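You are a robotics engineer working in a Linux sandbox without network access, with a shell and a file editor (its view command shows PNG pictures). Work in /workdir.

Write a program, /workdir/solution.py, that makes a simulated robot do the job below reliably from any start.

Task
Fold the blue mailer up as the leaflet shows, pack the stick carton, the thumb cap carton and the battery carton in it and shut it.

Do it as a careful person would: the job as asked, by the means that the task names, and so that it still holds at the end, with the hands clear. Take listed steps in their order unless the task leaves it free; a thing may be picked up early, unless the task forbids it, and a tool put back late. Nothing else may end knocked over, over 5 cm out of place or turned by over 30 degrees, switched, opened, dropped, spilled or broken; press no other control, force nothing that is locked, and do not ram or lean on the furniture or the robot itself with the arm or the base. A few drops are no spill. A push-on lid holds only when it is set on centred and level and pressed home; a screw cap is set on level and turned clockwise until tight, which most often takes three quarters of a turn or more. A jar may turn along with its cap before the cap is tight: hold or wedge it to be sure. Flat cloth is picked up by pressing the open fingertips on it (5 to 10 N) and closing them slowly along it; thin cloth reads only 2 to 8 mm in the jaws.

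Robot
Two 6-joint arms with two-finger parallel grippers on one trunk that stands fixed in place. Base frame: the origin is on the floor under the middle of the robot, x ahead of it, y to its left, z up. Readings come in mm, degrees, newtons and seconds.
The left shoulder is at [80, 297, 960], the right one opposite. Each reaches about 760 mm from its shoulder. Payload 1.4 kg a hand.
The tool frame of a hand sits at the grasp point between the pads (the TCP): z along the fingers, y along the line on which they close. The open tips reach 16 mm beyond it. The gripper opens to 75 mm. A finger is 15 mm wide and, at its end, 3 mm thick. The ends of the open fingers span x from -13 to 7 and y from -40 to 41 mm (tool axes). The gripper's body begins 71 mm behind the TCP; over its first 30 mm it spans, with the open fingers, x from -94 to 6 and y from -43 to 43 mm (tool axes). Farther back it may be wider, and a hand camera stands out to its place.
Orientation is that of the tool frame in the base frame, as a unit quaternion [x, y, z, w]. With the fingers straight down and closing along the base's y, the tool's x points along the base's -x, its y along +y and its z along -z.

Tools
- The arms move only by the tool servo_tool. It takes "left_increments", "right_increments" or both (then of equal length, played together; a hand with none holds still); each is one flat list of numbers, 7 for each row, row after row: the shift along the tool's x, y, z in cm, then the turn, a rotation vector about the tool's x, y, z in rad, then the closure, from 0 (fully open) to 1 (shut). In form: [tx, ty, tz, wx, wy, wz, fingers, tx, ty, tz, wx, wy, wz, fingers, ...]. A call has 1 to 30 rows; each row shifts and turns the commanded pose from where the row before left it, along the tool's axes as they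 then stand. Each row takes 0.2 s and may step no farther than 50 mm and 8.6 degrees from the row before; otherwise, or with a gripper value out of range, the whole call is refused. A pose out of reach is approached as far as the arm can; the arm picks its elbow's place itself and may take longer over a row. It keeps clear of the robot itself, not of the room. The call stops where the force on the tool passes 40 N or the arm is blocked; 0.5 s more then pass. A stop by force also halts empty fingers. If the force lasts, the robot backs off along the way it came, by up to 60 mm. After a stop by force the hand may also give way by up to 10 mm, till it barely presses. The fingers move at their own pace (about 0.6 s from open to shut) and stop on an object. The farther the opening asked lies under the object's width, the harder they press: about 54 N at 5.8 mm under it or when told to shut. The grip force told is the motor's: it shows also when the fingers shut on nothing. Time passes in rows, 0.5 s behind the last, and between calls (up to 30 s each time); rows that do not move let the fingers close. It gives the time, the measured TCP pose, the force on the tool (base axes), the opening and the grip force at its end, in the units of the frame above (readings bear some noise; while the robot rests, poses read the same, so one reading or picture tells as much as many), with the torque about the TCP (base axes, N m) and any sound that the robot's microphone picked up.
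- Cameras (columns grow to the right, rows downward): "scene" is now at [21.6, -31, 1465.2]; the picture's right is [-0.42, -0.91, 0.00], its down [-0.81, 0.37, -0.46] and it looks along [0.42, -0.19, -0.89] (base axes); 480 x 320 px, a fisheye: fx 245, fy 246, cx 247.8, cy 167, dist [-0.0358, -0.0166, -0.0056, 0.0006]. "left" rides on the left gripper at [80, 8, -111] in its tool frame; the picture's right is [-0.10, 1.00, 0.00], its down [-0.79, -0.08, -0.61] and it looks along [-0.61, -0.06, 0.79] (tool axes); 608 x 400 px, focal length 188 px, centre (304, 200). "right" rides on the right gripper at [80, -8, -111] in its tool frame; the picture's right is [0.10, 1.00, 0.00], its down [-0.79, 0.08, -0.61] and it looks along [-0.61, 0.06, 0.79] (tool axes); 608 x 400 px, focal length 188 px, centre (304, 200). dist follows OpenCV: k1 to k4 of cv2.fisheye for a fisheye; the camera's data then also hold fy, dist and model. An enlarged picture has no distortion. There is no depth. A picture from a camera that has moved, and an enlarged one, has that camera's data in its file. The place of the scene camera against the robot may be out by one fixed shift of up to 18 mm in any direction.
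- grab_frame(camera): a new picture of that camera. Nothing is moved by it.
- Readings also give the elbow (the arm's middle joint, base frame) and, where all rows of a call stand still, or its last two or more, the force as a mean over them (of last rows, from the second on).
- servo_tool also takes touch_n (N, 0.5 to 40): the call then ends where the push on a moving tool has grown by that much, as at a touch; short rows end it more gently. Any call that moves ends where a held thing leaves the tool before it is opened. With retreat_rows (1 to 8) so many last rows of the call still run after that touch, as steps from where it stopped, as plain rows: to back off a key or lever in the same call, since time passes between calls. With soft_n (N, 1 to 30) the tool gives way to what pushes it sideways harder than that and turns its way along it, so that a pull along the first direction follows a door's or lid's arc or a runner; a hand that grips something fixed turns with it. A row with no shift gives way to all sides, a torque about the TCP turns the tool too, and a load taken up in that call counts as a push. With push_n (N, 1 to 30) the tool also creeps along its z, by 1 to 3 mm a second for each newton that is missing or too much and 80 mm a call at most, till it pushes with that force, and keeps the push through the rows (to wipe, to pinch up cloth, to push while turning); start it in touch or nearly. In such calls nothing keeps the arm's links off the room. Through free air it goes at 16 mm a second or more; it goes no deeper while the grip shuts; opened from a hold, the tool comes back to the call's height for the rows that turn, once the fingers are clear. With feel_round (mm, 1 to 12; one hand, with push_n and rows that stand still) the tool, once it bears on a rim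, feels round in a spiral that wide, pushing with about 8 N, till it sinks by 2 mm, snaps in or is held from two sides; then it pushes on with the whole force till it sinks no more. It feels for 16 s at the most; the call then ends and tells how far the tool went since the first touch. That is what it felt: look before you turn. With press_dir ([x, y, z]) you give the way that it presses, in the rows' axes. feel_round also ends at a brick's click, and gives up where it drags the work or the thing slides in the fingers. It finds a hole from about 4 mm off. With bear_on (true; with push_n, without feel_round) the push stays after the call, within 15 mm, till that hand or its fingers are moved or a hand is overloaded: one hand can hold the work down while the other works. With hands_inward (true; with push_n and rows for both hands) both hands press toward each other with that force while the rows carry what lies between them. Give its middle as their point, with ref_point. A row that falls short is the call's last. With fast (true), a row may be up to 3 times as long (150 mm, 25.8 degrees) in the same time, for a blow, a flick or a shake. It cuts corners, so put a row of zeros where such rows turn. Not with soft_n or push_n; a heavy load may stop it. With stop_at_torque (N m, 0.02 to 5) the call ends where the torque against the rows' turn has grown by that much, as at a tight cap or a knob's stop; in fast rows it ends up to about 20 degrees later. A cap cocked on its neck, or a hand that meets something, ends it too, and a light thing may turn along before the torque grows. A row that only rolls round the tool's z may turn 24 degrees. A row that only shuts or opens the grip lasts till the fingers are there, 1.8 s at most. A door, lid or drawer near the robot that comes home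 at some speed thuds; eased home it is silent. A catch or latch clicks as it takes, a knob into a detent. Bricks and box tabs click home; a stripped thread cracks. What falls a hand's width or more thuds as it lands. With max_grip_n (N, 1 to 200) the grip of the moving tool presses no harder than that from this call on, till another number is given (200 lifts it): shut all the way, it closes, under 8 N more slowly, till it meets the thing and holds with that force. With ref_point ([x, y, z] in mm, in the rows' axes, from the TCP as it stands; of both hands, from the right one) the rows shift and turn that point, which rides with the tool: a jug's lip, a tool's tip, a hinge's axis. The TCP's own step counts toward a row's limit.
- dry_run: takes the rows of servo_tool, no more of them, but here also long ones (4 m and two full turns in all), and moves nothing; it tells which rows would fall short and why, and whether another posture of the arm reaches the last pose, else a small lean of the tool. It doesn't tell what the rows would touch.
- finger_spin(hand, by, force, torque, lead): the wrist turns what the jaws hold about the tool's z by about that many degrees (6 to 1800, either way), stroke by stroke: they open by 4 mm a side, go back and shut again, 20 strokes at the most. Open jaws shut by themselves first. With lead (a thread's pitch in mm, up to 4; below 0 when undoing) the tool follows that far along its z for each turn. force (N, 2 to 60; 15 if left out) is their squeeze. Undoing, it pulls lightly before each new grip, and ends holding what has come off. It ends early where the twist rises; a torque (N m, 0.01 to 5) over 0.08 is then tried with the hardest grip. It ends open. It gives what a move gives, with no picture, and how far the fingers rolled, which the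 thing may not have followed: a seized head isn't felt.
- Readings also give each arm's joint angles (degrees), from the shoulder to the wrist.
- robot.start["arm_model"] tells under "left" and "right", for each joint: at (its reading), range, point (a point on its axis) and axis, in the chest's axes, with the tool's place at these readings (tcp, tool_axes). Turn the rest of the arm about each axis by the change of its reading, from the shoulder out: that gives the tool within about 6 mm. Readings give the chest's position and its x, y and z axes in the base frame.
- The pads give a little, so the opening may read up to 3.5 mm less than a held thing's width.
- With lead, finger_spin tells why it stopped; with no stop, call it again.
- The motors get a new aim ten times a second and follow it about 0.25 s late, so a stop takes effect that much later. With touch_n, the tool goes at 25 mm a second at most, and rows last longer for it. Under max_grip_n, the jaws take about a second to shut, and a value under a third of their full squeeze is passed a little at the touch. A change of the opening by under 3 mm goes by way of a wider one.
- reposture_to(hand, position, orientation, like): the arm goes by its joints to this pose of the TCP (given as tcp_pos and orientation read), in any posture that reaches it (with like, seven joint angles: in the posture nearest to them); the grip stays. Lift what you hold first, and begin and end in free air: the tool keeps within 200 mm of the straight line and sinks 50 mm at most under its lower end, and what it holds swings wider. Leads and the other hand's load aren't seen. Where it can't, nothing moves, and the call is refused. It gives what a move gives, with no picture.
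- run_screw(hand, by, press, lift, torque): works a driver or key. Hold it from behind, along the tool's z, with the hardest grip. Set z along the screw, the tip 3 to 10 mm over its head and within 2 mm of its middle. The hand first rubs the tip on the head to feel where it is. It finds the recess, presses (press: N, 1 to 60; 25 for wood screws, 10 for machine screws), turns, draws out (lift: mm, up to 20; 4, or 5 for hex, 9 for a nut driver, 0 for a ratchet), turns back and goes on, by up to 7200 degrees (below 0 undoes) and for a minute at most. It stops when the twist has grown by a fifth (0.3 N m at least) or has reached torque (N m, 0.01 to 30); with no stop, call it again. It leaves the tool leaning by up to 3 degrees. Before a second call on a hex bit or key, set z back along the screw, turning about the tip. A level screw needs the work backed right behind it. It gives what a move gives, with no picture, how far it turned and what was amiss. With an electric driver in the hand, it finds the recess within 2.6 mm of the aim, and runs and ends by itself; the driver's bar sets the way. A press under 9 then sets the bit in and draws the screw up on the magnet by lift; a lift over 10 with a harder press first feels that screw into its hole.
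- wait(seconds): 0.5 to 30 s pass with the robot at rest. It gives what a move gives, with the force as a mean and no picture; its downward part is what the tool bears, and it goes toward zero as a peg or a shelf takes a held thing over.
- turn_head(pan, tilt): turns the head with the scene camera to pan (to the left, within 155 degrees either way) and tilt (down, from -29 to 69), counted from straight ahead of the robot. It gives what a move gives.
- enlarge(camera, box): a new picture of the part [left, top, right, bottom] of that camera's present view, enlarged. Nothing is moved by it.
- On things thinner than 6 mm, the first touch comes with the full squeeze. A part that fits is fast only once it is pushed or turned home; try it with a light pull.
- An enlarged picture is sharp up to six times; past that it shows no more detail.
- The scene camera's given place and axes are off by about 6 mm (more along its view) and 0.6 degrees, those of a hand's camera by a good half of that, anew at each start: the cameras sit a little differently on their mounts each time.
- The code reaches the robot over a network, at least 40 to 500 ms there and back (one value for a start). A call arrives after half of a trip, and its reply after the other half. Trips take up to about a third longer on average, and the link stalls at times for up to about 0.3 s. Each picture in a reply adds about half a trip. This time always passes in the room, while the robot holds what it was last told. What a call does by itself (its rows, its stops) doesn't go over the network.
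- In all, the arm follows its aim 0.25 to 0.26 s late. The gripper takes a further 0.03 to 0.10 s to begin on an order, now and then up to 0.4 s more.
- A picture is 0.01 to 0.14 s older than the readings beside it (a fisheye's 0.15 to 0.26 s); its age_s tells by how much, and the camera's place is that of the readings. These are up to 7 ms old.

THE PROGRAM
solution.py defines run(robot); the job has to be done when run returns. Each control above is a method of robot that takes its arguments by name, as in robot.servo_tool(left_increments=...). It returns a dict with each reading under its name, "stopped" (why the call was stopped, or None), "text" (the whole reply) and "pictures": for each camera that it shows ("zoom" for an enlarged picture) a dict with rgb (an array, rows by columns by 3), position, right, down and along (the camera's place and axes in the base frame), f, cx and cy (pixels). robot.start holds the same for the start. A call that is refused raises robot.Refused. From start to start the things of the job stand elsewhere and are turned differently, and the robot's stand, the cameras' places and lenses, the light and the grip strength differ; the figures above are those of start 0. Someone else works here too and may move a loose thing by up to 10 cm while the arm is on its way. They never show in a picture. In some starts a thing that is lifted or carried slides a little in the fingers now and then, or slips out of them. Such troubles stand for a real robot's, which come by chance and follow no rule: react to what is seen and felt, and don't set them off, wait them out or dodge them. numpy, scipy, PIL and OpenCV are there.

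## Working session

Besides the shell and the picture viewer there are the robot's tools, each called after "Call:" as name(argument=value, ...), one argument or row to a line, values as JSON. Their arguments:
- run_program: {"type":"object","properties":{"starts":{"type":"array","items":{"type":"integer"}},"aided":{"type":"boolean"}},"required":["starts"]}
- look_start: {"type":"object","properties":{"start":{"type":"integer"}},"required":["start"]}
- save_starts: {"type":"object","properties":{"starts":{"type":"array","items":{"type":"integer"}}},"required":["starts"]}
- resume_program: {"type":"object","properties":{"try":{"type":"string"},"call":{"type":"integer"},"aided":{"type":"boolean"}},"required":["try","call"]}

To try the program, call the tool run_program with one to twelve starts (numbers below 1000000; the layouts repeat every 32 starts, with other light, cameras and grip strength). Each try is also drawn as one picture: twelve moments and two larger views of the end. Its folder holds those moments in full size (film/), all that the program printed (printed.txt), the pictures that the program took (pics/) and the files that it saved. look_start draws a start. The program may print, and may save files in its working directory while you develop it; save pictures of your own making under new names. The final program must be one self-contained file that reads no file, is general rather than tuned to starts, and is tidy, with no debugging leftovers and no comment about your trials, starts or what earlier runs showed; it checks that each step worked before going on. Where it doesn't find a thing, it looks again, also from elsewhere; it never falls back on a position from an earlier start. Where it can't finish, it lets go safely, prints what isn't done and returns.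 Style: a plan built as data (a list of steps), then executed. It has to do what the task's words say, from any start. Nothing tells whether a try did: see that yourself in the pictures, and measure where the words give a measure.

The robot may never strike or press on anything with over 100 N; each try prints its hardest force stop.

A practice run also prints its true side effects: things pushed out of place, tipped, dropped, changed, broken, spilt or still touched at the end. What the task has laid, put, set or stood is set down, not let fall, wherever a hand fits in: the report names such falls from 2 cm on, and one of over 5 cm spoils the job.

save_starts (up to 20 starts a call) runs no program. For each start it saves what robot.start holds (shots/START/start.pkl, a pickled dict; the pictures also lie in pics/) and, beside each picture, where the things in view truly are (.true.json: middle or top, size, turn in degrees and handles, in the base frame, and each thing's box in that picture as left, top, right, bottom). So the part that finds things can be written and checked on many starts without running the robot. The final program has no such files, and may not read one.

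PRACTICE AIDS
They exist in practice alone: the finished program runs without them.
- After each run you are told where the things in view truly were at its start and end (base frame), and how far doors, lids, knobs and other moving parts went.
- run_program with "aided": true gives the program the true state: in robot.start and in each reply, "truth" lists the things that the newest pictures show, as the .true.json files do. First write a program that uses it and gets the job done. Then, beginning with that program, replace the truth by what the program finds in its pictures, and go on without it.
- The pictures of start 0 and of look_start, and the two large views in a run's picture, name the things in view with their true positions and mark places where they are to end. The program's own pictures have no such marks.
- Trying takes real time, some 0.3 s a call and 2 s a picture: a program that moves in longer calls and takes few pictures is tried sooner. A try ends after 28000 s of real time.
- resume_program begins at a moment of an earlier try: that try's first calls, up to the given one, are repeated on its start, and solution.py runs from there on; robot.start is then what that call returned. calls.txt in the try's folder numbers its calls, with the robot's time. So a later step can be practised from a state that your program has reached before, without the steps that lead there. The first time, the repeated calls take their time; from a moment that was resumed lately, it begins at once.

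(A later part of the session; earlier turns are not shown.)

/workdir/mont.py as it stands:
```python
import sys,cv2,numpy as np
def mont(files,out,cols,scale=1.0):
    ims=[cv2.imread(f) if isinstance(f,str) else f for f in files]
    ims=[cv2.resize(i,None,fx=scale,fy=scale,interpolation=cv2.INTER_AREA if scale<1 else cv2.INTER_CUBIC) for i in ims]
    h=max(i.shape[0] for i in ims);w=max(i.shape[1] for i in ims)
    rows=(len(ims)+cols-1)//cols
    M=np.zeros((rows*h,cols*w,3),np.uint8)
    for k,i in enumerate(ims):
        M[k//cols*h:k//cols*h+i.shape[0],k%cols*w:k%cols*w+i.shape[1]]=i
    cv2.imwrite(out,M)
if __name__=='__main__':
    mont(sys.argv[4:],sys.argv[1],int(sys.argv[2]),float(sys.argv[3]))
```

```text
start 101: the program ran to its end; ended at 1097 s after 452 calls; force stops 0; side effects: none; picture: runs/106_start101/film.png
truly, at the start (base frame, mm): blue mailer middle [400.0, 146.0, 741.0], turned -82.0 degrees; stick carton middle [622.0, -54.0, 748.0], turned 52.0 degrees; blue mailer inside top [404.0, 147.0, 743.0], turned -82.0 degrees; thumb cap carton middle [446.0, -167.0, 748.0], turned 96.0 degrees; battery carton middle [380.0, -129.0, 748.0], turned -108.0 degrees; blue mailer front wall middle [314.0, 133.0, 741.0], turned to 0.0 degrees (shut 90.0, open 0.0); blue mailer left front ear middle [300.0, 240.0, 741.0], turned to -0.0 degrees (shut 90.0, open 0.0); blue mailer left outer wall middle [382.0, 269.0, 741.0], turned to -0.0 degrees (shut 90.0, open 0.0); blue mailer left wall top middle [376.0, 307.0, 741.0], turned to -0.0 degrees (shut 90.0, open 0.0); blue mailer back wall middle [486.0, 159.0, 741.0], turned to -0.0 degrees (shut 90.0, open 0.0); blue mailer left back ear middle [469.0, 265.0, 741.0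], turned to 0.0 degrees (shut 90.0, open 0.0); blue mailer left inner wall middle [371.0, 345.0, 741.0], turned to -0.0 degrees (shut 90.0, open 0.0); blue mailer right front ear middle [331.0, 27.0, 741.0], turned to -0.0 degrees (shut 90.0, open 0.0); blue mailer right outer wall middle [418.0, 23.0, 741.0], turned to -0.0 degrees (shut 90.0, open 0.0); blue mailer right inner wall middle [430.0, -53.0, 741.0], turned to -0.0 degrees (shut 90.0, open 0.0); blue mailer right back ear middle [501.0, 52.0, 741.0], turned to 0.0 degrees (shut 90.0, open 0.0)
truly, at the end (base frame, mm): blue mailer middle [405.0, 100.0, 741.0], turned -67.0 degrees; stick carton middle [575.0, -130.0, 748.0], turned 1.0 degrees; blue mailer inside top [409.0, 101.0, 743.0], turned -67.0 degrees; thumb cap carton middle [392.0, 122.0, 751.0], turned -156.0 degrees; battery carton middle [528.0, -201.0, 748.0], turned -179.0 degrees; yellow lead middle [401.0, 474.0, 743.0]; blue mailer left lid wing middle [441.0, 227.0, 856.0], turned to -1.3 degrees (shut 90.0, open 0.0); blue mailer left wall top middle [372.0, 179.0, 813.0], turned to 87.0 degrees (shut 90.0, open 0.0); black lead middle [401.0, 568.0, 743.0]; yellow plug middle [473.0, 451.0, 746.0], turned -90.0 degrees; yellow plug middle [473.0, 497.0, 746.0], turned -90.0 degrees; blue mailer left outer wall middle [371.0, 182.0, 777.0], turned to 89.6 degrees (shut 90.0, open 0.0); blue mailer left front ear middle [346.0, 167.0, 775.0], turned to 89.5 degrees (shut 90.0, open 0.0); blue mailer left back ear middle [403.0, 191.0, 778.0], turned to 89.4 degrees (shut 90.0, open 0.0); blue mailer left inner wall middle [374.0, 175.0, 778.0], turned to 92.4 degrees (shut 90.0, open 0.0); black plug middle [470.0, 545.0, 746.0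], turned -90.0 degrees
truly, parts that move: blue mailer front wall turns from 90 (shut) to 0 (open) degrees: 0 at the start, -47.7 to 153.3 on the way, 90.4 at the end; blue mailer left front ear turns from 90 (shut) to 0 (open) degrees: -0 at the start, -45.8 to 159.8 on the way, 89.5 at the end; blue mailer left outer wall turns from 90 (shut) to 0 (open) degrees: -0 at the start, -3 to 90.2 on the way, 89.6 at the end; blue mailer left wall top turns from 90 (shut) to 0 (open) degrees: -0 at the start, -0 to 89.7 on the way, 87 at the end; blue mailer back wall turns from 90 (shut) to 0 (open) degrees: -0 at the start, -0.1 to 138.8 on the way, 82.6 at the end; blue mailer left back ear turns from 90 (shut) to 0 (open) degrees: 0 at the start, -1.3 to 141.6 on the way, 89.4 at the end; blue mailer left inner wall turns from 90 (shut) to 0 (open) degrees: -0 at the start, -0 to 110 on the way, 92.4 at the end; blue mailer right front ear turns from 90 (shut) to 0 (open) degrees: -0 at the start, -45.8 to 163.2 on the way, 89.5 at the end
21 pack the second carton the battery carton is not where it was

start 103: the program ran to its end; ended at 775 s after 326 calls; force stops 0; side effects: none; picture: runs/106_start103/film.png
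truly, at the start (base frame, mm): blue mailer middle [468.0, 223.0, 741.0], turned -95.0 degrees; stick carton middle [353.0, -16.0, 748.0], turned -48.0 degrees; blue mailer inside top [472.0, 223.0, 743.0], turned -95.0 degrees; thumb cap carton middle [478.0, -85.0, 748.0], turned -127.0 degrees; battery carton middle [350.0, -105.0, 748.0], turned -60.0 degrees; blue mailer front wall middle [381.0, 231.0, 741.0], turned to 0.0 degrees (shut 90.0, open 0.0); blue mailer left front ear middle [392.0, 338.0, 741.0], turned to -0.0 degrees (shut 90.0, open 0.0); blue mailer right front ear middle [373.0, 123.0, 741.0], turned to -0.0 degrees (shut 90.0, open 0.0); blue mailer left outer wall middle [479.0, 347.0, 741.0], turned to -0.0 degrees (shut 90.0, open 0.0); blue mailer left wall top middle [482.0, 386.0, 741.0], turned to -0.0 degrees (shut 90.0, open 0.0); blue mailer right outer wall middle [457.0, 100.0, 741.0], turned to -0.0 degrees (shut 90.0, open 0.0); blue mailer left inner wall middle [485.0, 423.0, 741.0], turned to -0.0 degrees (shut 90.0, open 0.0); blue mailer back wall middle [555.0, 216.0, 741.0], turned to -0.0 degrees (shut 90.0, open 0.0); blue mailer right wall top middle [454.0, 61.0, 741.0], turned to -0.0 degrees (shut 90.0, open 0.0); blue mailer right inner wall middle [450.0, 23.0, 741.0], turned to -0.0 degrees (shut 90.0, open 0.0); blue mailer left back ear middle [562.0, 323.0, 741.0], turned to 0.0 degrees (shut 90.0, open 0.0)
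truly, at the end (base frame, mm): blue mailer middle [405.0, 102.0, 741.0], turned -67.0 degrees; stick carton middle [588.0, -148.0, 748.0], turned -179.0 degrees; blue mailer inside top [409.0, 103.0, 743.0], turned -67.0 degrees; thumb cap carton middle [619.0, -77.0, 748.0], turned -178.0 degrees; battery carton middle [511.0, -150.0, 748.0], turned -179.0 degrees; blue mailer left lid wing middle [439.0, 229.0, 856.0], turned to -1.0 degrees (shut 90.0, open 0.0); yellow lead middle [402.0, 524.0, 743.0]; blue mailer left wall top middle [371.0, 180.0, 813.0], turned to 86.1 degrees (shut 90.0, open 0.0); blue mailer left outer wall middle [370.0, 183.0, 777.0], turned to 89.6 degrees (shut 90.0, open 0.0); blue mailer left back ear middle [402.0, 193.0, 778.0], turned to 89.4 degrees (shut 90.0, open 0.0); blue mailer left inner wall middle [373.0, 177.0, 778.0], turned to 93.3 degrees (shut 90.0, open 0.0); blue mailer left front ear middle [345.0, 169.0, 776.0], turned to 89.5 degrees (shut 90.0, open 0.0); yellow plug middle [473.0, 501.0, 746.0], turned -90.0 degrees; yellow plug middle [473.0, 547.0, 746.0], turned -90.0 degrees; black lead middle [401.0, 618.0, 743.0]; blue mailer tuck flap middle [512.0, 148.0, 931.0], turned to 0.1 degrees (shut 90.0, open 0.0)
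truly, parts that move: blue mailer front wall turns from 90 (shut) to 0 (open) degrees: 0 at the start, -48.5 to 152.9 on the way, 89.8 at the end; blue mailer left front ear turns from 90 (shut) to 0 (open) degrees: -0 at the start, -44.4 to 161.3 on the way, 89.5 at the end; blue mailer right front ear turns from 90 (shut) to 0 (open) degrees: -0 at the start, -44.4 to 164.8 on the way, 89.5 at the end; blue mailer left outer wall turns from 90 (shut) to 0 (open) degrees: -0 at the start, -2.9 to 90.3 on the way, 89.6 at the end; blue mailer left wall top turns from 90 (shut) to 0 (open) degrees: -0 at the start, -0 to 87.5 on the way, 86.1 at the end; blue mailer right outer wall turns from 90 (shut) to 0 (open) degrees: -0 at the start, -2.7 to 90.3 on the way, 89.6 at the end; blue mailer left inner wall turns from 90 (shut) to 0 (open) degrees: -0 at the start, -0 to 110.9 on the way, 93.3 at the end; blue mailer back wall turns from 90 (shut) to 0 (open) degrees: -0 at the start, -0.1 to 138.9 on the way, 82.5 at the end
20 pack the first carton the battery carton is not where it was

start 104: the program ran to its end; ended at 806 s after 320 calls; force stops 0; side effects: none; picture: runs/106_start104/film.png
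truly, at the start (base frame, mm): blue mailer middle [392.0, 201.0, 741.0], turned -75.0 degrees; stick carton middle [519.0, -66.0, 748.0], turned -132.0 degrees; blue mailer inside top [396.0, 202.0, 743.0], turned -75.0 degrees; thumb cap carton middle [406.0, -134.0, 748.0], turned -179.0 degrees; battery carton middle [323.0, -88.0, 748.0], turned 41.0 degrees; blue mailer left outer wall middle [360.0, 320.0, 741.0], turned to -0.0 degrees (shut 90.0, open 0.0); blue mailer front wall middle [308.0, 178.0, 741.0], turned to 0.0 degrees (shut 90.0, open 0.0); blue mailer left front ear middle [282.0, 283.0, 741.0], turned to -0.0 degrees (shut 90.0, open 0.0); blue mailer back wall middle [476.0, 223.0, 741.0], turned to -0.0 degrees (shut 90.0, open 0.0); blue mailer left back ear middle [447.0, 327.0, 741.0], turned to 0.0 degrees (shut 90.0, open 0.0); blue mailer left wall top middle [350.0, 358.0, 741.0], turned to -0.0 degrees (shut 90.0, open 0.0); blue mailer left inner wall middle [340.0, 395.0, 741.0], turned to -0.0 degrees (shut 90.0, open 0.0); blue mailer right outer wall middle [424.0, 81.0, 741.0], turned to -0.0 degrees (shut 90.0, open 0.0); blue mailer right front ear middle [337.0, 75.0, 741.0], turned to -0.0 degrees (shut 90.0, open 0.0); blue mailer right back ear middle [503.0, 119.0, 741.0], turned to 0.0 degrees (shut 90.0, open 0.0); blue mailer left lid wing middle [531.0, 344.0, 741.0], turned to 0.0 degrees (shut 90.0, open 0.0)
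truly, at the end (base frame, mm): blue mailer middle [400.0, 108.0, 741.0], turned -67.0 degrees; stick carton middle [640.0, -151.0, 748.0], turned -179.0 degrees; blue mailer inside top [404.0, 109.0, 743.0], turned -67.0 degrees; thumb cap carton middle [575.0, -128.0, 748.0], turned 180.0 degrees; battery carton middle [514.0, -155.0, 748.0], turned 1.0 degrees; blue mailer left lid wing middle [438.0, 235.0, 855.0], turned to -1.3 degrees (shut 90.0, open 0.0); yellow lead middle [351.0, 524.0, 743.0]; yellow plug middle [422.0, 501.0, 746.0], turned -90.0 degrees; blue mailer left wall top middle [367.0, 186.0, 812.0], turned to 91.6 degrees (shut 90.0, open 0.0); yellow plug middle [422.0, 547.0, 746.0], turned -90.0 degrees; blue mailer left outer wall middle [366.0, 190.0, 777.0], turned to 89.6 degrees (shut 90.0, open 0.0); blue mailer left back ear middle [397.0, 199.0, 778.0], turned to 89.4 degrees (shut 90.0, open 0.0); blue mailer left inner wall middle [369.0, 183.0, 778.0], turned to 87.8 degrees (shut 90.0, open 0.0); blue mailer left front ear middle [340.0, 175.0, 776.0], turned to 89.4 degrees (shut 90.0, open 0.0); black lead middle [351.0, 618.0, 743.0]; black plug middle [420.0, 595.0, 746.0], turned -90.0 degrees
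truly, parts that move: blue mailer left outer wall turns from 90 (shut) to 0 (open) degrees: -0 at the start, -2.9 to 90.5 on the way, 89.6 at the end; blue mailer front wall turns from 90 (shut) to 0 (open) degrees: 0 at the start, -53.9 to 149 on the way, 88.1 at the end; blue mailer left front ear turns from 90 (shut) to 0 (open) degrees: -0 at the start, -29.3 to 164.8 on the way, 89.4 at the end; blue mailer back wall turns from 90 (shut) to 0 (open) degrees: -0 at the start, -0.1 to 139.8 on the way, 83.8 at the end; blue mailer left back ear turns from 90 (shut) to 0 (open) degrees: 0 at the start, -3.4 to 146.2 on the way, 89.4 at the end; blue mailer left wall top turns from 90 (shut) to 0 (open) degrees: -0 at the start, -0 to 93.3 on the way, 91.6 at the end; blue mailer left inner wall turns from 90 (shut) to 0 (open) degrees: -0 at the start, -0 to 109.9 on the way, 87.8 at the end; blue mailer right outer wall turns from 90 (shut) to 0 (open) degrees: -0 at the start, -2.9 to 90.3 on the way, 89.6 at the end
20 pack the first carton the battery carton is not where it was

start 107: the program ran to its end; ended at 920 s after 348 calls; force stops 0; side effects: none; picture: runs/106_start107/film.png
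truly, at the start (base frame, mm): blue mailer middle [407.0, 59.0, 741.0], turned -83.0 degrees; stick carton middle [381.0, -243.0, 748.0], turned 163.0 degrees; blue mailer inside top [411.0, 59.0, 743.0], turned -83.0 degrees; thumb cap carton middle [583.0, -174.0, 748.0], turned 2.0 degrees; battery carton middle [354.0, -139.0, 748.0], turned -106.0 degrees; blue mailer front wall middle [321.0, 48.0, 741.0], turned to 0.0 degrees (shut 90.0, open 0.0); blue mailer left front ear middle [308.0, 155.0, 741.0], turned to -0.0 degrees (shut 90.0, open 0.0); blue mailer right front ear middle [336.0, -59.0, 741.0], turned to -0.0 degrees (shut 90.0, open 0.0); blue mailer left outer wall middle [391.0, 182.0, 741.0], turned to -0.0 degrees (shut 90.0, open 0.0); blue mailer right outer wall middle [423.0, -64.0, 741.0], turned to -0.0 degrees (shut 90.0, open 0.0); blue mailer right inner wall middle [432.0, -140.0, 741.0], turned to -0.0 degrees (shut 90.0, open 0.0); blue mailer left wall top middle [386.0, 220.0, 741.0], turned to -0.0 degrees (shut 90.0, open 0.0); blue mailer right wall top middle [428.0, -103.0, 741.0], turned to -0.0 degrees (shut 90.0, open 0.0); blue mailer back wall middle [493.0, 70.0, 741.0], turned to -0.0 degrees (shut 90.0, open 0.0); blue mailer left inner wall middle [381.0, 258.0, 741.0], turned to -0.0 degrees (shut 90.0, open 0.0); blue mailer left back ear middle [478.0, 177.0, 741.0], turned to 0.0 degrees (shut 90.0, open 0.0)
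truly, at the end (base frame, mm): blue mailer middle [405.0, 20.0, 741.0], turned -89.0 degrees; blue mailer inside top [409.0, 20.0, 743.0], turned -89.0 degrees; yellow lead middle [401.0, 374.0, 743.0]; black lead middle [401.0, 468.0, 743.0]; yellow plug middle [473.0, 397.0, 746.0], turned -90.0 degrees; black plug middle [470.0, 445.0, 746.0], turned -90.0 degrees; yellow plug middle [473.0, 351.0, 746.0], turned -90.0 degrees; black plug middle [470.0, 491.0, 746.0], turned -90.0 degrees; red plug middle [473.0, 539.0, 746.0], turned -90.0 degrees; blue mailer left wall top middle [404.0, 105.0, 813.0], turned to 90.1 degrees (shut 90.0, open 0.0); blue mailer left front ear middle [375.0, 105.0, 776.0], turned to 89.5 degrees (shut 90.0, open 0.0); blue mailer left outer wall middle [404.0, 109.0, 777.0], turned to 89.6 degrees (shut 90.0, open 0.0); blue mailer left inner wall middle [404.0, 101.0, 778.0], turned to 89.3 degrees (shut 90.0, open 0.0); blue mailer left lid wing middle [407.0, 94.0, 784.0], turned to 95.8 degrees (shut 90.0, open 0.0); blue mailer left back ear middle [432.0, 106.0, 775.0], turned to 89.5 degrees (shut 90.0, open 0.0); blue mailer right wall top middle [406.0, -65.0, 813.0], turned to 83.1 degrees (shut 90.0, open 0.0)
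truly, parts that move: blue mailer front wall turns from 90 (shut) to 0 (open) degrees: 0 at the start, -50 to 155.3 on the way, 89.7 at the end; blue mailer left front ear turns from 90 (shut) to 0 (open) degrees: -0 at the start, -52.6 to 162.5 on the way, 89.5 at the end; blue mailer right front ear turns from 90 (shut) to 0 (open) degrees: -0 at the start, -52.6 to 164.2 on the way, 89.5 at the end; blue mailer left outer wall turns from 90 (shut) to 0 (open) degrees: -0 at the start, -2.9 to 90.3 on the way, 89.6 at the end; blue mailer right outer wall turns from 90 (shut) to 0 (open) degrees: -0 at the start, -1.7 to 90.3 on the way, 89.6 at the end; blue mailer right inner wall turns from 90 (shut) to 0 (open) degrees: -0 at the start, -1.5 to 109.8 on the way, 96.2 at the end; blue mailer left wall top turns from 90 (shut) to 0 (open) degrees: -0 at the start, -0 to 93.2 on the way, 90.1 at the end; blue mailer right wall top turns from 90 (shut) to 0 (open) degrees: -0 at the start, -1.5 to 99.3 on the way, 83.1 at the end
END

start 110: the program ran to its end; ended at 1127 s after 394 calls; force stops 0; side effects: none; picture: runs/106_start110/film.png
truly, at the start (base frame, mm): blue mailer middle [451.0, 189.0, 741.0], turned -123.0 degrees; stick carton middle [427.0, -62.0, 748.0], turned 102.0 degrees; blue mailer inside top [455.0, 187.0, 743.0], turned -123.0 degrees; thumb cap carton middle [353.0, -97.0, 748.0], turned 117.0 degrees; battery carton middle [432.0, -161.0, 748.0], turned 2.0 degrees; blue mailer right front ear middle [321.0, 145.0, 741.0], turned to -0.0 degrees (shut 90.0, open 0.0); blue mailer right outer wall middle [384.0, 85.0, 741.0], turned to -0.0 degrees (shut 90.0, open 0.0); blue mailer right wall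 top middle [363.0, 52.0, 741.0], turned to -0.0 degrees (shut 90.0, open 0.0); blue mailer right inner wall middle [342.0, 20.0, 741.0], turned to -0.0 degrees (shut 90.0, open 0.0); blue mailer front wall middle [379.0, 236.0, 741.0], turned to 0.0 degrees (shut 90.0, open 0.0); blue mailer right back ear middle [465.0, 52.0, 741.0], turned to 0.0 degrees (shut 90.0, open 0.0); blue mailer back wall middle [525.0, 142.0, 741.0], turned to -0.0 degrees (shut 90.0, open 0.0); blue mailer left front ear middle [438.0, 326.0, 741.0], turned to -0.0 degrees (shut 90.0, open 0.0); blue mailer right lid wing middle [540.0, 9.0, 741.0], turned to 0.0 degrees (shut 90.0, open 0.0); blue mailer left outer wall middle [519.0, 293.0, 741.0], turned to -0.0 degrees (shut 90.0, open 0.0); blue mailer lid middle [596.0, 95.0, 741.0], turned to -0.0 degrees (shut 90.0, open 0.0)
truly, at the end (base frame, mm): blue mailer middle [404.0, 14.0, 741.0], turned -88.0 degrees; blue mailer inside top [408.0, 14.0, 743.0], turned -88.0 degrees; battery carton middle [401.0, -13.0, 751.0], turned 2.0 degrees; yellow lead middle [401.0, 474.0, 743.0]; yellow plug middle [473.0, 451.0, 746.0], turned -90.0 degrees; black lead middle [401.0, 568.0, 743.0]; yellow plug middle [473.0, 497.0, 746.0], turned -90.0 degrees; black plug middle [470.0, 545.0, 746.0], turned -90.0 degrees; blue mailer left wall top middle [401.0, 99.0, 813.0], turned to 88.7 degrees (shut 90.0, open 0.0); black plug middle [470.0, 591.0, 746.0], turned -90.0 degrees; blue mailer left front ear middle [372.0, 98.0, 776.0], turned to 89.5 degrees (shut 90.0, open 0.0); blue mailer left outer wall middle [401.0, 103.0, 777.0], turned to 89.6 degrees (shut 90.0, open 0.0); blue mailer left inner wall middle [401.0, 96.0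, 778.0], turned to 90.8 degrees (shut 90.0, open 0.0); blue mailer left lid wing middle [404.0, 90.0, 784.0], turned to 93.9 degrees (shut 90.0, open 0.0); blue mailer left back ear middle [429.0, 100.0, 775.0], turned to 89.5 degrees (shut 90.0, open 0.0); red plug middle [473.0, 639.0, 746.0], turned -90.0 degrees
truly, parts that move: blue mailer right front ear turns from 90 (shut) to 0 (open) degrees: -0 at the start, -42.8 to 162.2 on the way, 89.5 at the end; blue mailer right outer wall turns from 90 (shut) to 0 (open) degrees: -0 at the start, -3 to 90.4 on the way, 89.6 at the end; blue mailer right wall top turns from 90 (shut) to 0 (open) degrees: -0 at the start, -1.6 to 99 on the way, 83.7 at the end; blue mailer right inner wall turns from 90 (shut) to 0 (open) degrees: -0 at the start, -1.6 to 108.7 on the way, 95.7 at the end; blue mailer front wall turns from 90 (shut) to 0 (open) degrees: 0 at the start, -47.7 to 152.4 on the way, 89.2 at the end; blue mailer right back ear turns from 90 (shut) to 0 (open) degrees: 0 at the start, 0 to 140.9 on the way, 89.5 at the end; blue mailer back wall turns from 90 (shut) to 0 (open) degrees: -0 at the start, -0.1 to 138.8 on the way, 90.9 at the end; blue mailer left front ear turns from 90 (shut) to 0 (open) degrees: -0 at the start, -42.8 to 163.4 on the way, 89.5 at the end
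END

start 111: the program ran to its end; ended at 389 s after 171 calls; force stops 0; side effects: none; picture: runs/106_start111/film.png
truly, at the start (base frame, mm): blue mailer middle [458.0, 152.0, 741.0], turned -105.0 degrees; stick carton middle [353.0, -136.0, 748.0], turned 69.0 degrees; blue mailer inside top [462.0, 151.0, 743.0], turned -105.0 degrees; thumb cap carton middle [496.0, -109.0, 748.0], turned -141.0 degrees; battery carton middle [601.0, -137.0, 748.0], turned 60.0 degrees; blue mailer right front ear middle [347.0, 70.0, 741.0], turned to -0.0 degrees (shut 90.0, open 0.0); blue mailer front wall middle [374.0, 175.0, 741.0], turned to 0.0 degrees (shut 90.0, open 0.0); blue mailer right outer wall middle [425.0, 33.0, 741.0], turned to -0.0 degrees (shut 90.0, open 0.0); blue mailer right wall top middle [415.0, -5.0, 741.0], turned to -0.0 degrees (shut 90.0, open 0.0); blue mailer right inner wall middle [406.0, -42.0, 741.0], turned to -0.0 degrees (shut 90.0, open 0.0); blue mailer left front ear middle [403.0, 278.0, 741.0], turned to -0.0 degrees (shut 90.0, open 0.0); blue mailer right back ear middle [512.0, 26.0, 741.0], turned to 0.0 degrees (shut 90.0, open 0.0); blue mailer back wall middle [542.0, 130.0, 741.0], turned to -0.0 degrees (shut 90.0, open 0.0); blue mailer left outer wall middle [490.0, 272.0, 741.0], turned to -0.0 degrees (shut 90.0, open 0.0); blue mailer left wall top middle [500.0, 310.0, 741.0], turned to -0.0 degrees (shut 90.0, open 0.0); blue mailer left back ear middle [568.0, 234.0, 741.0], turned to 0.0 degrees (shut 90.0, open 0.0)
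truly, at the end (base frame, mm): blue mailer middle [411.0, 100.0, 742.0], turned -94.0 degrees; stick carton middle [523.0, -201.0, 748.0], turned 1.0 degrees; blue mailer inside top [415.0, 100.0, 743.0], turned -94.0 degrees; thumb cap carton middle [528.0, -129.0, 748.0], turned -179.0 degrees; battery carton middle [601.0, -137.0, 748.0], turned 60.0 degrees; yellow lead middle [401.0, 474.0, 743.0]; yellow plug middle [473.0, 451.0, 746.0], turned -90.0 degrees; black lead middle [401.0, 568.0, 743.0]; blue mailer left inner wall middle [427.0, 300.0, 742.0], turned to -0.0 degrees (shut 90.0, open 0.0); yellow plug middle [473.0, 497.0, 746.0], turned -90.0 degrees; blue mailer left wall top middle [424.0, 262.0, 742.0], turned to -0.0 degrees (shut 90.0, open 0.0); blue mailer left front ear middle [336.0, 214.0, 753.0], turned to 0.1 degrees (shut 90.0, open 0.0); black plug middle [470.0, 545.0, 746.0], turned -90.0 degrees; blue mailer left outer wall middle [421.0, 224.0, 742.0], turned to 0.1 degrees (shut 90.0, open 0.0); black plug middle [470.0, 591.0, 746.0], turned -90.0 degrees; red plug middle [473.0, 639.0, 746.0], turned -90.0 degrees
truly, parts that move: blue mailer right front ear turns from 90 (shut) to 0 (open) degrees: -0 at the start, -0 to 0.1 on the way, 0 at the end; blue mailer front wall turns from 90 (shut) to 0 (open) degrees: 0 at the start, 0 to 49.2 on the way, 19.3 at the end; blue mailer right outer wall turns from 90 (shut) to 0 (open) degrees: -0 at the start, -0 to 0.7 on the way, 0.1 at the end; blue mailer right wall top turns from 90 (shut) to 0 (open) degrees: -0 at the start, -0 to 0.2 on the way, 0.1 at the end; blue mailer right inner wall turns from 90 (shut) to 0 (open) degrees: -0 at the start, -0.1 to -0 on the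 way, -0.1 at the end; blue mailer left front ear turns from 90 (shut) to 0 (open) degrees: -0 at the start, -0 to 0.1 on the way, 0.1 at the end; blue mailer right back ear turns from 90 (shut) to 0 (open) degrees: 0 at the start, 0 to 0.2 on the way, 0.2 at the end; blue mailer back wall turns from 90 (shut) to 0 (open) degrees: -0 at the start, -0.2 to -0 on the way, -0.1 at the end
5 lift the front wall's edge a pose was out of reach
```

```bash
cd /workdir; for d in runs/106_start*; do echo "== $d"; grep -E "!|END|stopped" $d/log.txt | grep -v "held thing" | cut -c1-190 | head -14; done
```

```text
== runs/106_start101
  ! failed 256 the pad has slipped over the front wall's edge ['lift_front:1438'] M(374,55,1) 
  ! failed 420 the battery carton is not where it was ['pack:1349', 'pick_up:1148', 'look_again:1166'] M(405,100,23) 
  ! check 424 M(405,100,23) 
  ! failed 430 the battery carton is not where it was ['pack:1349', 'pick_up:1148', 'look_again:1166'] M(405,100,23) 
  ! check 434 M(405,100,23) 
  ! failed 440 the battery carton is not where it was ['pack:1349', 'pick_up:1148', 'look_again:1166'] M(405,100,23) 
  ! check 444 M(405,100,23) 
  ! failed 450 the battery carton is not where it was ['pack:1349', 'pick_up:1148', 'look_again:1166'] M(405,100,23) 
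== runs/106_start103
  ! failed 288 the battery carton is not where it was ['pack:1349', 'pick_up:1148', 'look_again:1166'] M(405,102,23) 
  ! check 292 M(405,102,23) 
  ! failed 300 the battery carton is not where it was ['pack:1349', 'pick_up:1148', 'look_again:1166'] M(405,102,23) 
  ! check 304 M(405,102,23) 
  ! failed 312 the battery carton is not where it was ['pack:1349', 'pick_up:1148', 'look_again:1166'] M(405,102,23) 
  ! check 316 M(405,102,23) 
  ! failed 324 the battery carton is not where it was ['pack:1349', 'pick_up:1148', 'look_again:1166'] M(405,102,23) 
== runs/106_start104
  ! failed 282 the battery carton is not where it was ['pack:1349', 'pick_up:1148', 'look_again:1166'] M(400,108,23) 
  ! check 286 M(400,108,23) 
  ! failed 294 the battery carton is not where it was ['pack:1349', 'pick_up:1148', 'look_again:1166'] M(400,108,23) 
  ! check 298 M(400,108,23) 
  ! failed 306 the battery carton is not where it was ['pack:1349', 'pick_up:1148', 'look_again:1166'] M(400,108,23) 
  ! check 310 M(400,108,23) 
  ! failed 318 the battery carton is not where it was ['pack:1349', 'pick_up:1148', 'look_again:1166'] M(400,108,23) 
== runs/106_start107
END 348 1800s M(405,20,1) BW=90 FW=90 LBE=90 LFE=90 LIW=89 LLW=96 LOW=90 LWT=90 L=92 RBE=90 RFE=90 RIW=96 RLW=97 ROW=90 RWT=83 TF=87
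== runs/106_start110
  ! failed 60 the battery carton is not in the fingers ['clear_cartons:1308', '<genexpr>:1308', 'carry_aside:1245'] M(451,189,-33) 
END 394 2020s M(404,14,2) BW=91 FW=89 LBE=90 LFE=90 LIW=91 LLW=94 LOW=90 LWT=89 L=92 RBE=90 RFE=90 RIW=96 RLW=97 ROW=90 RWT=84 TF=88
== runs/106_start111
  ! failed 120 a pose was out of reach ['lift_front:1435', '_go3:2082'] M(437,64,-2) 
  ! failed 134 a pose was out of reach ['lift_front:1432', '_go3:2082'] M(426,76,-3) FW=38
  ! failed 149 a pose was out of reach ['lift_front:1435', '_go3:2082'] M(421,87,-4) FW=15
  ! failed 164 a pose was out of reach ['lift_front:1435', '_go3:2082'] M(415,96,-4) FW=19
== runs/106_start25
   >> 111 stopped in row 3 (left hand): the force on the tool passed its limit at 40 N (the readings are from after the stop); the
  ! failed 111 stopped in row 3 (left hand): the force on the tool passed its limit at 40 N (the readings ['lift_front:1432', '_go3:2082'] M(376,68,0) 
END 355 1921s M(410,24,2) BW=91 FW=90 LBE=90 LFE=90 LIW=88 LLW=99 LOW=90 LWT=92 L=92 RBE=90 RFE=90 RIW=96 RLW=98 ROW=90 RWT=84 TF=88
== runs/106_start64
END 366 1922s M(412,12,3) BW=90 FW=89 LBE=90 LFE=90 LIW=85 LLW=97 LOW=90 LWT=95 L=93 RBE=90 RFE=90 RIW=96 RLW=98 ROW=90 RWT=84 TF=86
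== runs/106_start68
  ! failed 318 the battery carton is out of reach ['pack:1347'] M(400,103,23) 
  ! check 320 M(400,103,23) 
  ! failed 324 the battery carton is out of reach ['pack:1347'] M(400,103,23) 
  ! check 326 M(400,103,23) 
  ! failed 330 the battery carton is out of reach ['pack:1347'] M(400,103,23) 
  ! check 332 M(400,103,23) 
  ! failed 336 the battery carton is out of reach ['pack:1347'] M(400,103,23) 
== runs/106_start70
  ! failed 145 the pad has slipped over the front wall's edge ['lift_front:1438'] M(389,59,1) 
  ! failed 304 the battery carton is not where it was ['pack:1349', 'pick_up:1148', 'look_again:1166'] M(400,101,22) 
  ! check 308 M(400,101,22) 
  ! failed 314 the battery carton is not where it was ['pack:1349', 'pick_up:1148', 'look_again:1166'] M(400,101,22) 
  ! check 318 M(400,101,22) 
  ! failed 324 the battery carton is not where it was ['pack:1349', 'pick_up:1148', 'look_again:1166'] M(400,101,22) 
  ! check 328 M(400,101,22) 
  ! failed 334 the battery carton is not where it was ['pack:1349', 'pick_up:1148', 'look_again:1166'] M(400,101,22) 
== runs/106_start76
END 345 1858s M(401,12,0) BW=89 FW=91 LBE=90 LFE=90 LIW=89 LLW=96 LOW=90 LWT=90 L=93 RBE=90 RFE=90 RIW=97 RLW=98 ROW=90 RWT=83 TF=86
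== runs/106_start83
  ! check 115 M(460,45,102) 
  ! check 116 M(460,45,102) 
  ! check 161 M(387,48,11) 
  ! check 162 M(387,48,11) 
  ! check 197 M(388,49,6) 
  ! check 198 M(388,49,6) 
  ! check 526 M(430,14,1) 
  ! check 529 M(430,14,1) 
  ! failed 532 the fingertips have slid off the card ['shut_lid:1851', 'take:900', 'bear_down:916'] M(430,13,1) 
  ! check 539 M(430,13,1) 
  ! failed 542 the fingertips have slid off the card ['shut_lid:1851', 'take:900', 'bear_down:916'] M(430,13,1) 
  ! check 549 M(430,13,1) 
  ! failed 552 the fingertips have slid off the card ['shut_lid:1851', 'take:900', 'bear_down:916'] M(431,12,0) 
```

```bash
cd /workdir && python3 mont.py /tmp/m.png 3 1 $(for s in 70 101 103 104; do ls runs/106_start$s/pics/*right.png | tail -1; done) $(for s in 70 103; do ls runs/106_start$s/pics/*zoom.png | tail -1; done)
```

```text
(no output)
```

View /tmp/m.png

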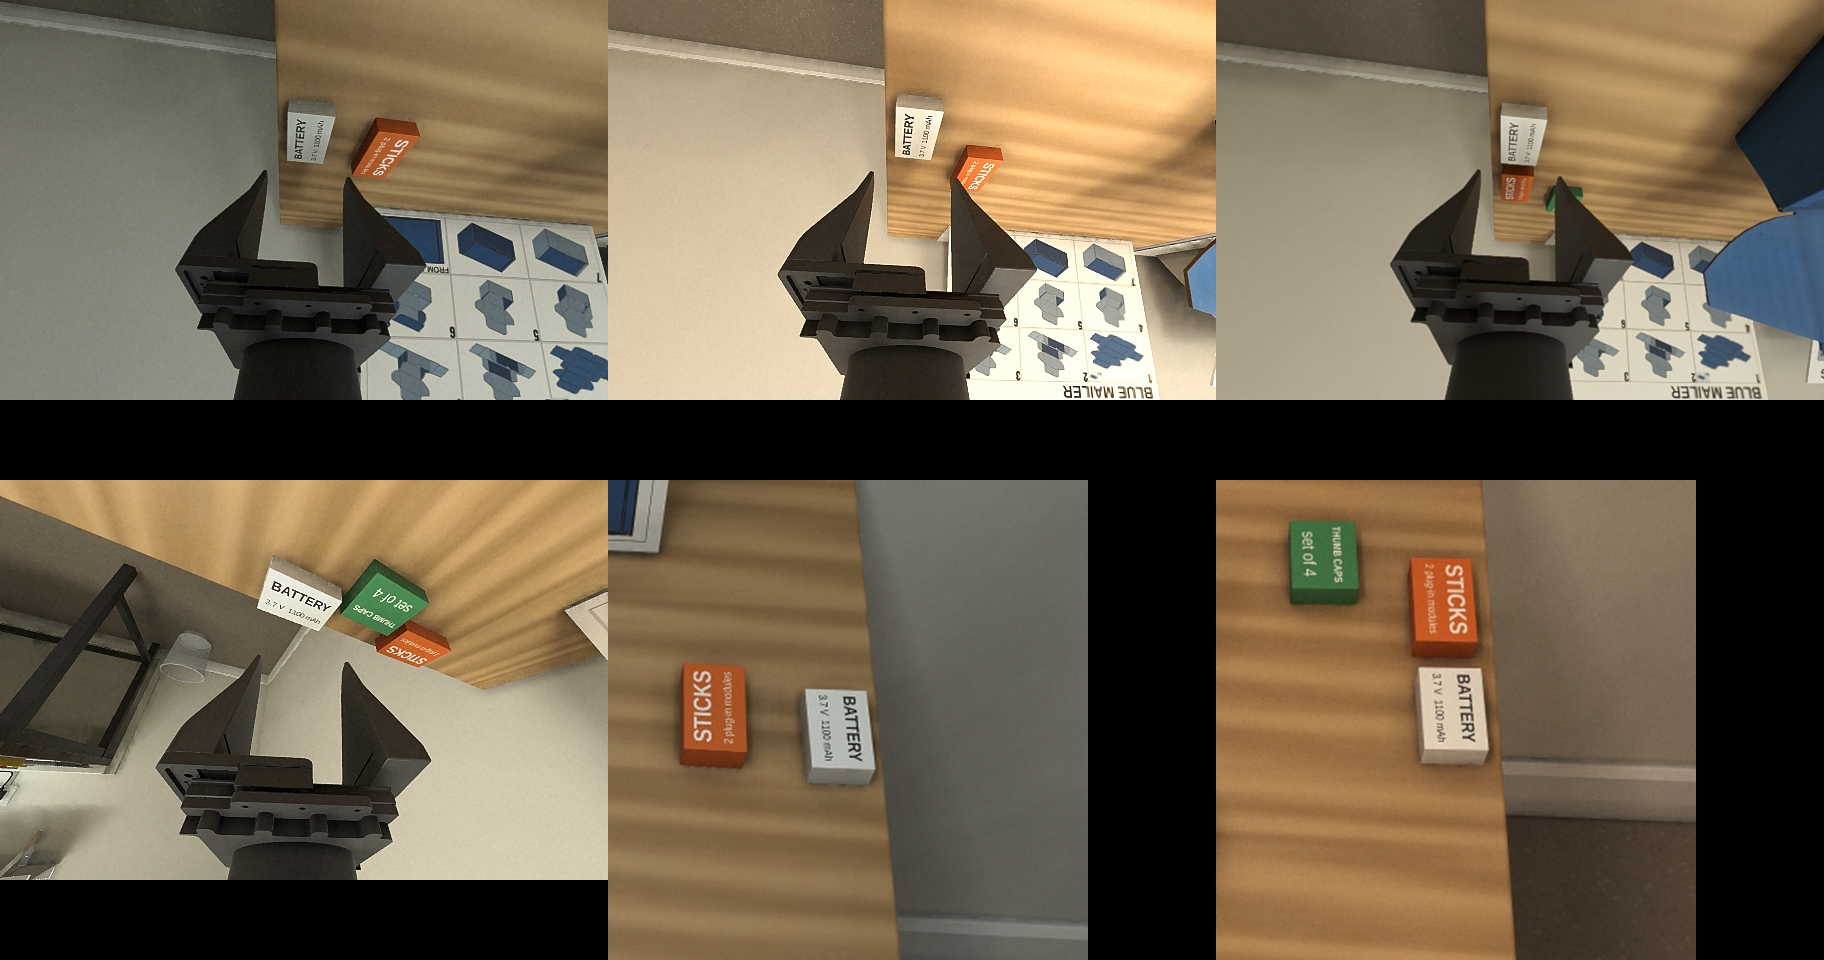

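```bash
cd /workdir && awk '/^4 /{f=1} f' runs/106_start111/log.txt | cut -c1-220 | head -30; awk '/^22 /{f=1} f' runs/106_start83/log.txt | cut -c1-160 | head -80
```

```text
4 calibrate the hands at the c116 385s  M(440,64,-2) 
      118 l lift_front  [-1. -6.  2.] F [-1.  3. 24.] w74.6 M(440,64,-2) 
      119 l lift_front  [  2. -10.  -2.] F [-4.  3. 17.] w65.3 M(437,64,-2) FW=34
   >> 120 left hand out of reach, approached as far as the arm can: row 1 (row 1: joint 4 at its end (1 is at the shoulder); short
  ! failed 120 a pose was out of reach ['lift_front:1435', '_go3:2082'] M(437,64,-2) 
      121 r park  [-1.  0.  0.] F [ 1. -1. -0.] w0.0 M(437,64,-2) 
   >> 124 left hand out of reach, approached as far as the arm can: row 4 (row 4: joint 4 at its end (1 is at the shoulder); short
      125 l park  [ 11.  19. -77.] F [ 2.  2. -0.] w0.0 M(430,76,-4) FW=12
      128 r park  [-1. -2. -1.] F [1. 1. 0.] w0.0 M(430,76,-4) 
    look 131 e(-1,0,-1) 
      133 l lift_front  [ 4. -8.  3.] F [ 0.  1. 23.] w74.9 M(430,76,-4) 
   >> 134 left hand out of reach, approached as far as the arm can: row 27 (row 27: joint 4 at its end (1 is at the shoulder); sho
  ! failed 134 a pose was out of reach ['lift_front:1432', '_go3:2082'] M(426,76,-3) FW=38
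      135 r park  [-1. -2. -2.] F [-0.  1. -1.] w0.0 M(426,76,-3) 
   >> 138 left hand out of reach, approached as far as the arm can: row 5 (row 5: joint 4 at its end (1 is at the shoulder); short
      139 l park  [ 14.  22. -93.] F [ 1.  3. -0.] w0.0 M(424,87,-5) FW=15
      142 r park  [-4. -2. -3.] F [-0.  1. -2.] w0.0 M(424,87,-5) 
    look 145 e(-1,1,-0) 
      147 l lift_front  [ 2. -7.  3.] F [ 3. -2. 23.] w74.9 M(424,87,-5) 
      148 l lift_front  [ 3. -7.  1.] F [ 1. -3. 15.] w64.3 M(422,87,-4) FW=39
   >> 149 left hand out of reach, approached as far as the arm can: row 1 (row 1: joint 4 at its end (1 is at the shoulder); short
  ! failed 149 a pose was out of reach ['lift_front:1435', '_go3:2082'] M(421,87,-4) FW=15
      150 r park  [-3. -4. -3.] F [-1.  0. -1.] w0.0 M(421,87,-4) 
   >> 153 left hand out of reach, approached as far as the arm can: row 4 (row 4: joint 4 at its end (1 is at the shoulder); short
      154 l park  [ 12.  17. -85.] F [ 1.  3. -0.] w0.0 M(418,95,-5) 
      157 r park  [-1. -1. -3.] F [ 0.  3. -0.] w0.0 M(418,95,-5) 
    look 160 e(-1,0,-1) 
      162 l lift_front  [ 2. -4.  3.] F [ 1.  1. 23.] w74.6 M(418,95,-5) 
      163 l lift_front  [ 2. -2.  1.] F [-2. -1. 17.] w65.5 M(415,96,-4) FW=49
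   >> 164 left hand out of reach, approached as far as the arm can: row 2 (row 2: joint 4 at its end (1 is at the shoulder); short
22 pack the third carton c471 2102s  M(412,109,21) 
      473 l take  [1. 5. 3.] F [1. 1. 1.] w2.3 M(423,113,21) FW=89
      474 l bear_down  [ 4.  2. -1.] F [ 1.  0. 20.] w2.3 M(423,113,21) 
      475 l shift_mailer  [4. 3. 3.] F [ 1. -1.  6.] w2.3 M(401,18,-1) 
    look 476 e(0,3,1) L=-23/-23
      477 l shift_mailer  [4. 2. 1.] F [1. 1. 5.] w2.3 M(399,18,0) 
    look 478 e(-1,4,1) L=-23/-23
      479 l bear_down  [ 3. -5. -4.] F [-0. -3. 22.] w2.3 M(399,17,-1) 
      480 r fold_tuck  [ 0. -3. -3.] F [0. 1. 4.] w3.6 M(399,17,-1) L=-30 TF=31
      481 r fold_tuck  [ 6.  7. -4.] F [0. 0. 2.] w3.1 M(400,17,0) L=-38 TF=114
      482 r fold_tuck  [ 1.  5. -5.] F [-3.  2. -0.] w30.2 M(400,17,0) L=1 TF=59
      483 r park  [ 1.  4. -2.] F [1. 0. 0.] w0.0 M(400,17,-1) 
    look 484 e(-1,4,1) L=7/1 TF=55/59
23 fold the tuck flap c484 2195s  M(400,17,-1) 
      485 l bear_down  [ 0. -4. -0.] F [-2. -2. 23.] w2.3 M(400,17,-1) 
      487 r fold_wing  [-1.  3. -2.] F [ 3. -2.  0.] w55.9 M(399,17,-1) RLW=101
      488 r fold_wing  [ 5. 10. -1.] F [ 4. -2.  2.] w18.7 M(400,18,-1) RLW=163
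      490 r fold_wing  [ 1.  4. -2.] F [-1. -3.  0.] w55.9 M(401,18,-1) RLW=97
    look 491 e(-1,4,1) L=3/3 RLW=98/97
24 fold the right wing c491 2250s  M(401,18,-1) 
      492 r take  [-1. -1. -1.] F [ 1. -1.  4.] w2.3 M(402,18,-1) 
      493 r bear_down  [ 1. -4. -6.] F [ 2. -2. 22.] w2.3 M(403,18,-1) 
      494 l release  [5. 1. 0.] F [-1. -3. -1.] w25.5 M(403,19,-1) 
    look 495 e(0,4,1) L=3/-0
      496 r shift_mailer  [-0.  4. -1.] F [ 2. -0.  4.] w2.3 M(398,11,-1) 
    look 497 e(-1,4,1) L=3/-0
      498 r bear_down  [ 4. -4. -5.] F [ 3. -4. 21.] w2.3 M(397,11,-1) 
      499 l fold_wing  [ 1. -0.  4.] F [ 3. -0. -0.] w56.2 M(397,11,-1) LLW=88
      500 l fold_wing  [ 9. 10.  3.] F [ 3. -4.  1.] w14.8 M(398,11,-1) LLW=163
      502 l fold_wing  [ 4.  0. -0.] F [-2. -4.  1.] w56.4 M(398,11,-1) LLW=96
    look 503 e(-1,4,0) L=4/2 LLW=97/96
25 fold the left wing c503 2344s  M(398,11,-1) 
      504 l take  [ 8. -0. -2.] F [ 2. -2.  8.] w0.0 M(398,11,-1) 
      505 l bear_down  [ 9. -2. -5.] F [ 2. -3. 23.] w0.0 M(398,11,-1) 
      506 r release  [-1.  3. -1.] F [-0. -3. -1.] w25.5 M(399,11,-1) 
    look 507 e(-1,3,0) L=5/3
      509 r tip_lid  [-2. 15.  6.] F [-1.  3.  3.] w0.0 M(399,11,-1) BW=91 L=41
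      510 r tip_lid  [-1.  3. -5.] F [-1.  3.  0.] w0.0 M(399,11,-2) L=15
      511 r look_from_side  [ 0.  3. -2.] F [0. 0. 1.] w74.9 M(399,11,-2) 
    look 513 e(0,3,0) BW=91/91 L=17/15 TF=54/56
26 tip the lid forward c513 2386s  M(399,11,-2) 
      514 l bear_down  [ 6. -0. -5.] F [-1.  0. 18.] w0.0 M(399,11,-2) t3 
      515 r tuck_in  [-0.  3. -1.] F [ 0. -0. -0.] w66.0 M(399,11,-2) TF=64
      516 r tuck_in  [ 4.  2. -8.] F [-1.  1.  2.] w40.3 M(419,11,1) L=46 TF=104
      517 r tuck_in  [ 2. 11.  3.] F [-1.  1.  2.] w41.3 M(428,12,1) L=62 TF=99
      518 r tuck_in  [  4.  -1. -10.] F [-1.  3.  1.] w74.9 M(428,12,1) L=81 TF=59
      519 r shut_lid  [ 5.  1. -2.] F [ 3. -3. 19.] w74.6 M(428,13,1) L=87 TF=35
      521 r shut_lid  [-0.  5. -3.] F [-0. -1. -1.] w74.9 M(430,14,1) L=54 TF=46
      522 l release  [3. 1. 0.] F [-0. -1. -2.] w0.0 M(430,14,1) 
      523 l park  [ 3.  2. -1.] F [-2. -3. -2.] w0.0 M(430,14,1) 
      524 r look_from_side  [-0.  3. -4.] F [0. 0. 1.] w74.9 M(430,14,1) 
    look 526 e(-2,1,1) BW=93/91 L=58/54 TF=48/46
  ! check 526 M(430,14,1) 
      527 r look_from_side  [-1.  3. -1.] F [1. 1. 1.] w74.9 M(430,14,1) 
    look 529 e(-2,1,1) BW=93/91 L=57/54 TF=46/46
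  ! check 529 M(430,14,1) 
      530 l take  [ 15. -11. -18.] F [ 2. -1.  0.] w0.0 M(430,14,1) 
      531 l bear_down  [ 48. -53. -61.] F [-0. -0.  0.] w0.0 M(430,14,1) 
      532 l release  [4. 2. 0.] F [-1.  0. -1.] w0.0 M(430,13,1) 
  ! failed 532 the fingertips have slid off the card ['shut_lid:1851', 'take:900', 'bear_down:916'] M(430,13,1) 
      533 r back_off  [ 1.  4. -4.] F [-0. -2. -2.] w74.9 M(430,13,1) 
      534 r park  [0. 4. 1.] F [-1.  2.  1.] w0.0 M(430,13,1) 
      535 l back_off  [ 3.  1. -1.] F [ 1. -2. -2.] w14.0 M(430,13,1) 
      536 l park  [3. 3. 1.] F [1. 0. 1.] w0.0 M(430,13,1) 
      537 r look_from_side  [ 0.  3. -5.] F [1. 0. 1.] w74.9 M(430,13,1) 
    look 539 e(-3,1,1) BW=93/91 L=57/54 TF=46/46
  ! check 539 M(430,13,1) 
      540 l take  [ 13. -11. -17.] F [-1.  2. -0.] w0.0 M(430,13,1) 
      541 l bear_down  [ 48. -55. -61.] F [ 1. -2.  2.] w0.0 M(430,13,1) 
      542 l release  [ 2. -0.  0.] F [-2.  1. -1.] w0.0 M(430,13,1) 
  ! failed 542 the fingertips have slid off the card ['shut_lid:1851', 'take:900', 'bear_down:916'] M(430,13,1) 
      543 r back_off  [-0.  3. -2.] F [-0.  0. -2.] w74.9 M(430,13,1) 
      544 r park  [-2.  3.  1.] F [0. 3. 0.] w0.0 M(430,13,1) 
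      545 l back_off  [ 4.  0. -0.] F [-0. -1. -2.] w14.0 M(430,13,1) 
      546 l park  [ 4.  3. -1.] F [ 0. -0.  1.] w0.0 M(430,13,1) 
      547 r look_from_side  [ 1.  3. -4.] F [ 1. -0.  1.] w74.9 M(430,13,1) 
    look 549 e(-3,1,1) BW=93/91 L=57/54 TF=47/46
  ! check 549 M(430,13,1) 
      550 l take  [ 14. -10. -16.] F [-0.  1.  1.] w0.0 M(430,13,1) 
      551 l bear_down  [ 49. -55. -60.] F [-0.  1.  0.] w0.0 M(430,13,1) 
```

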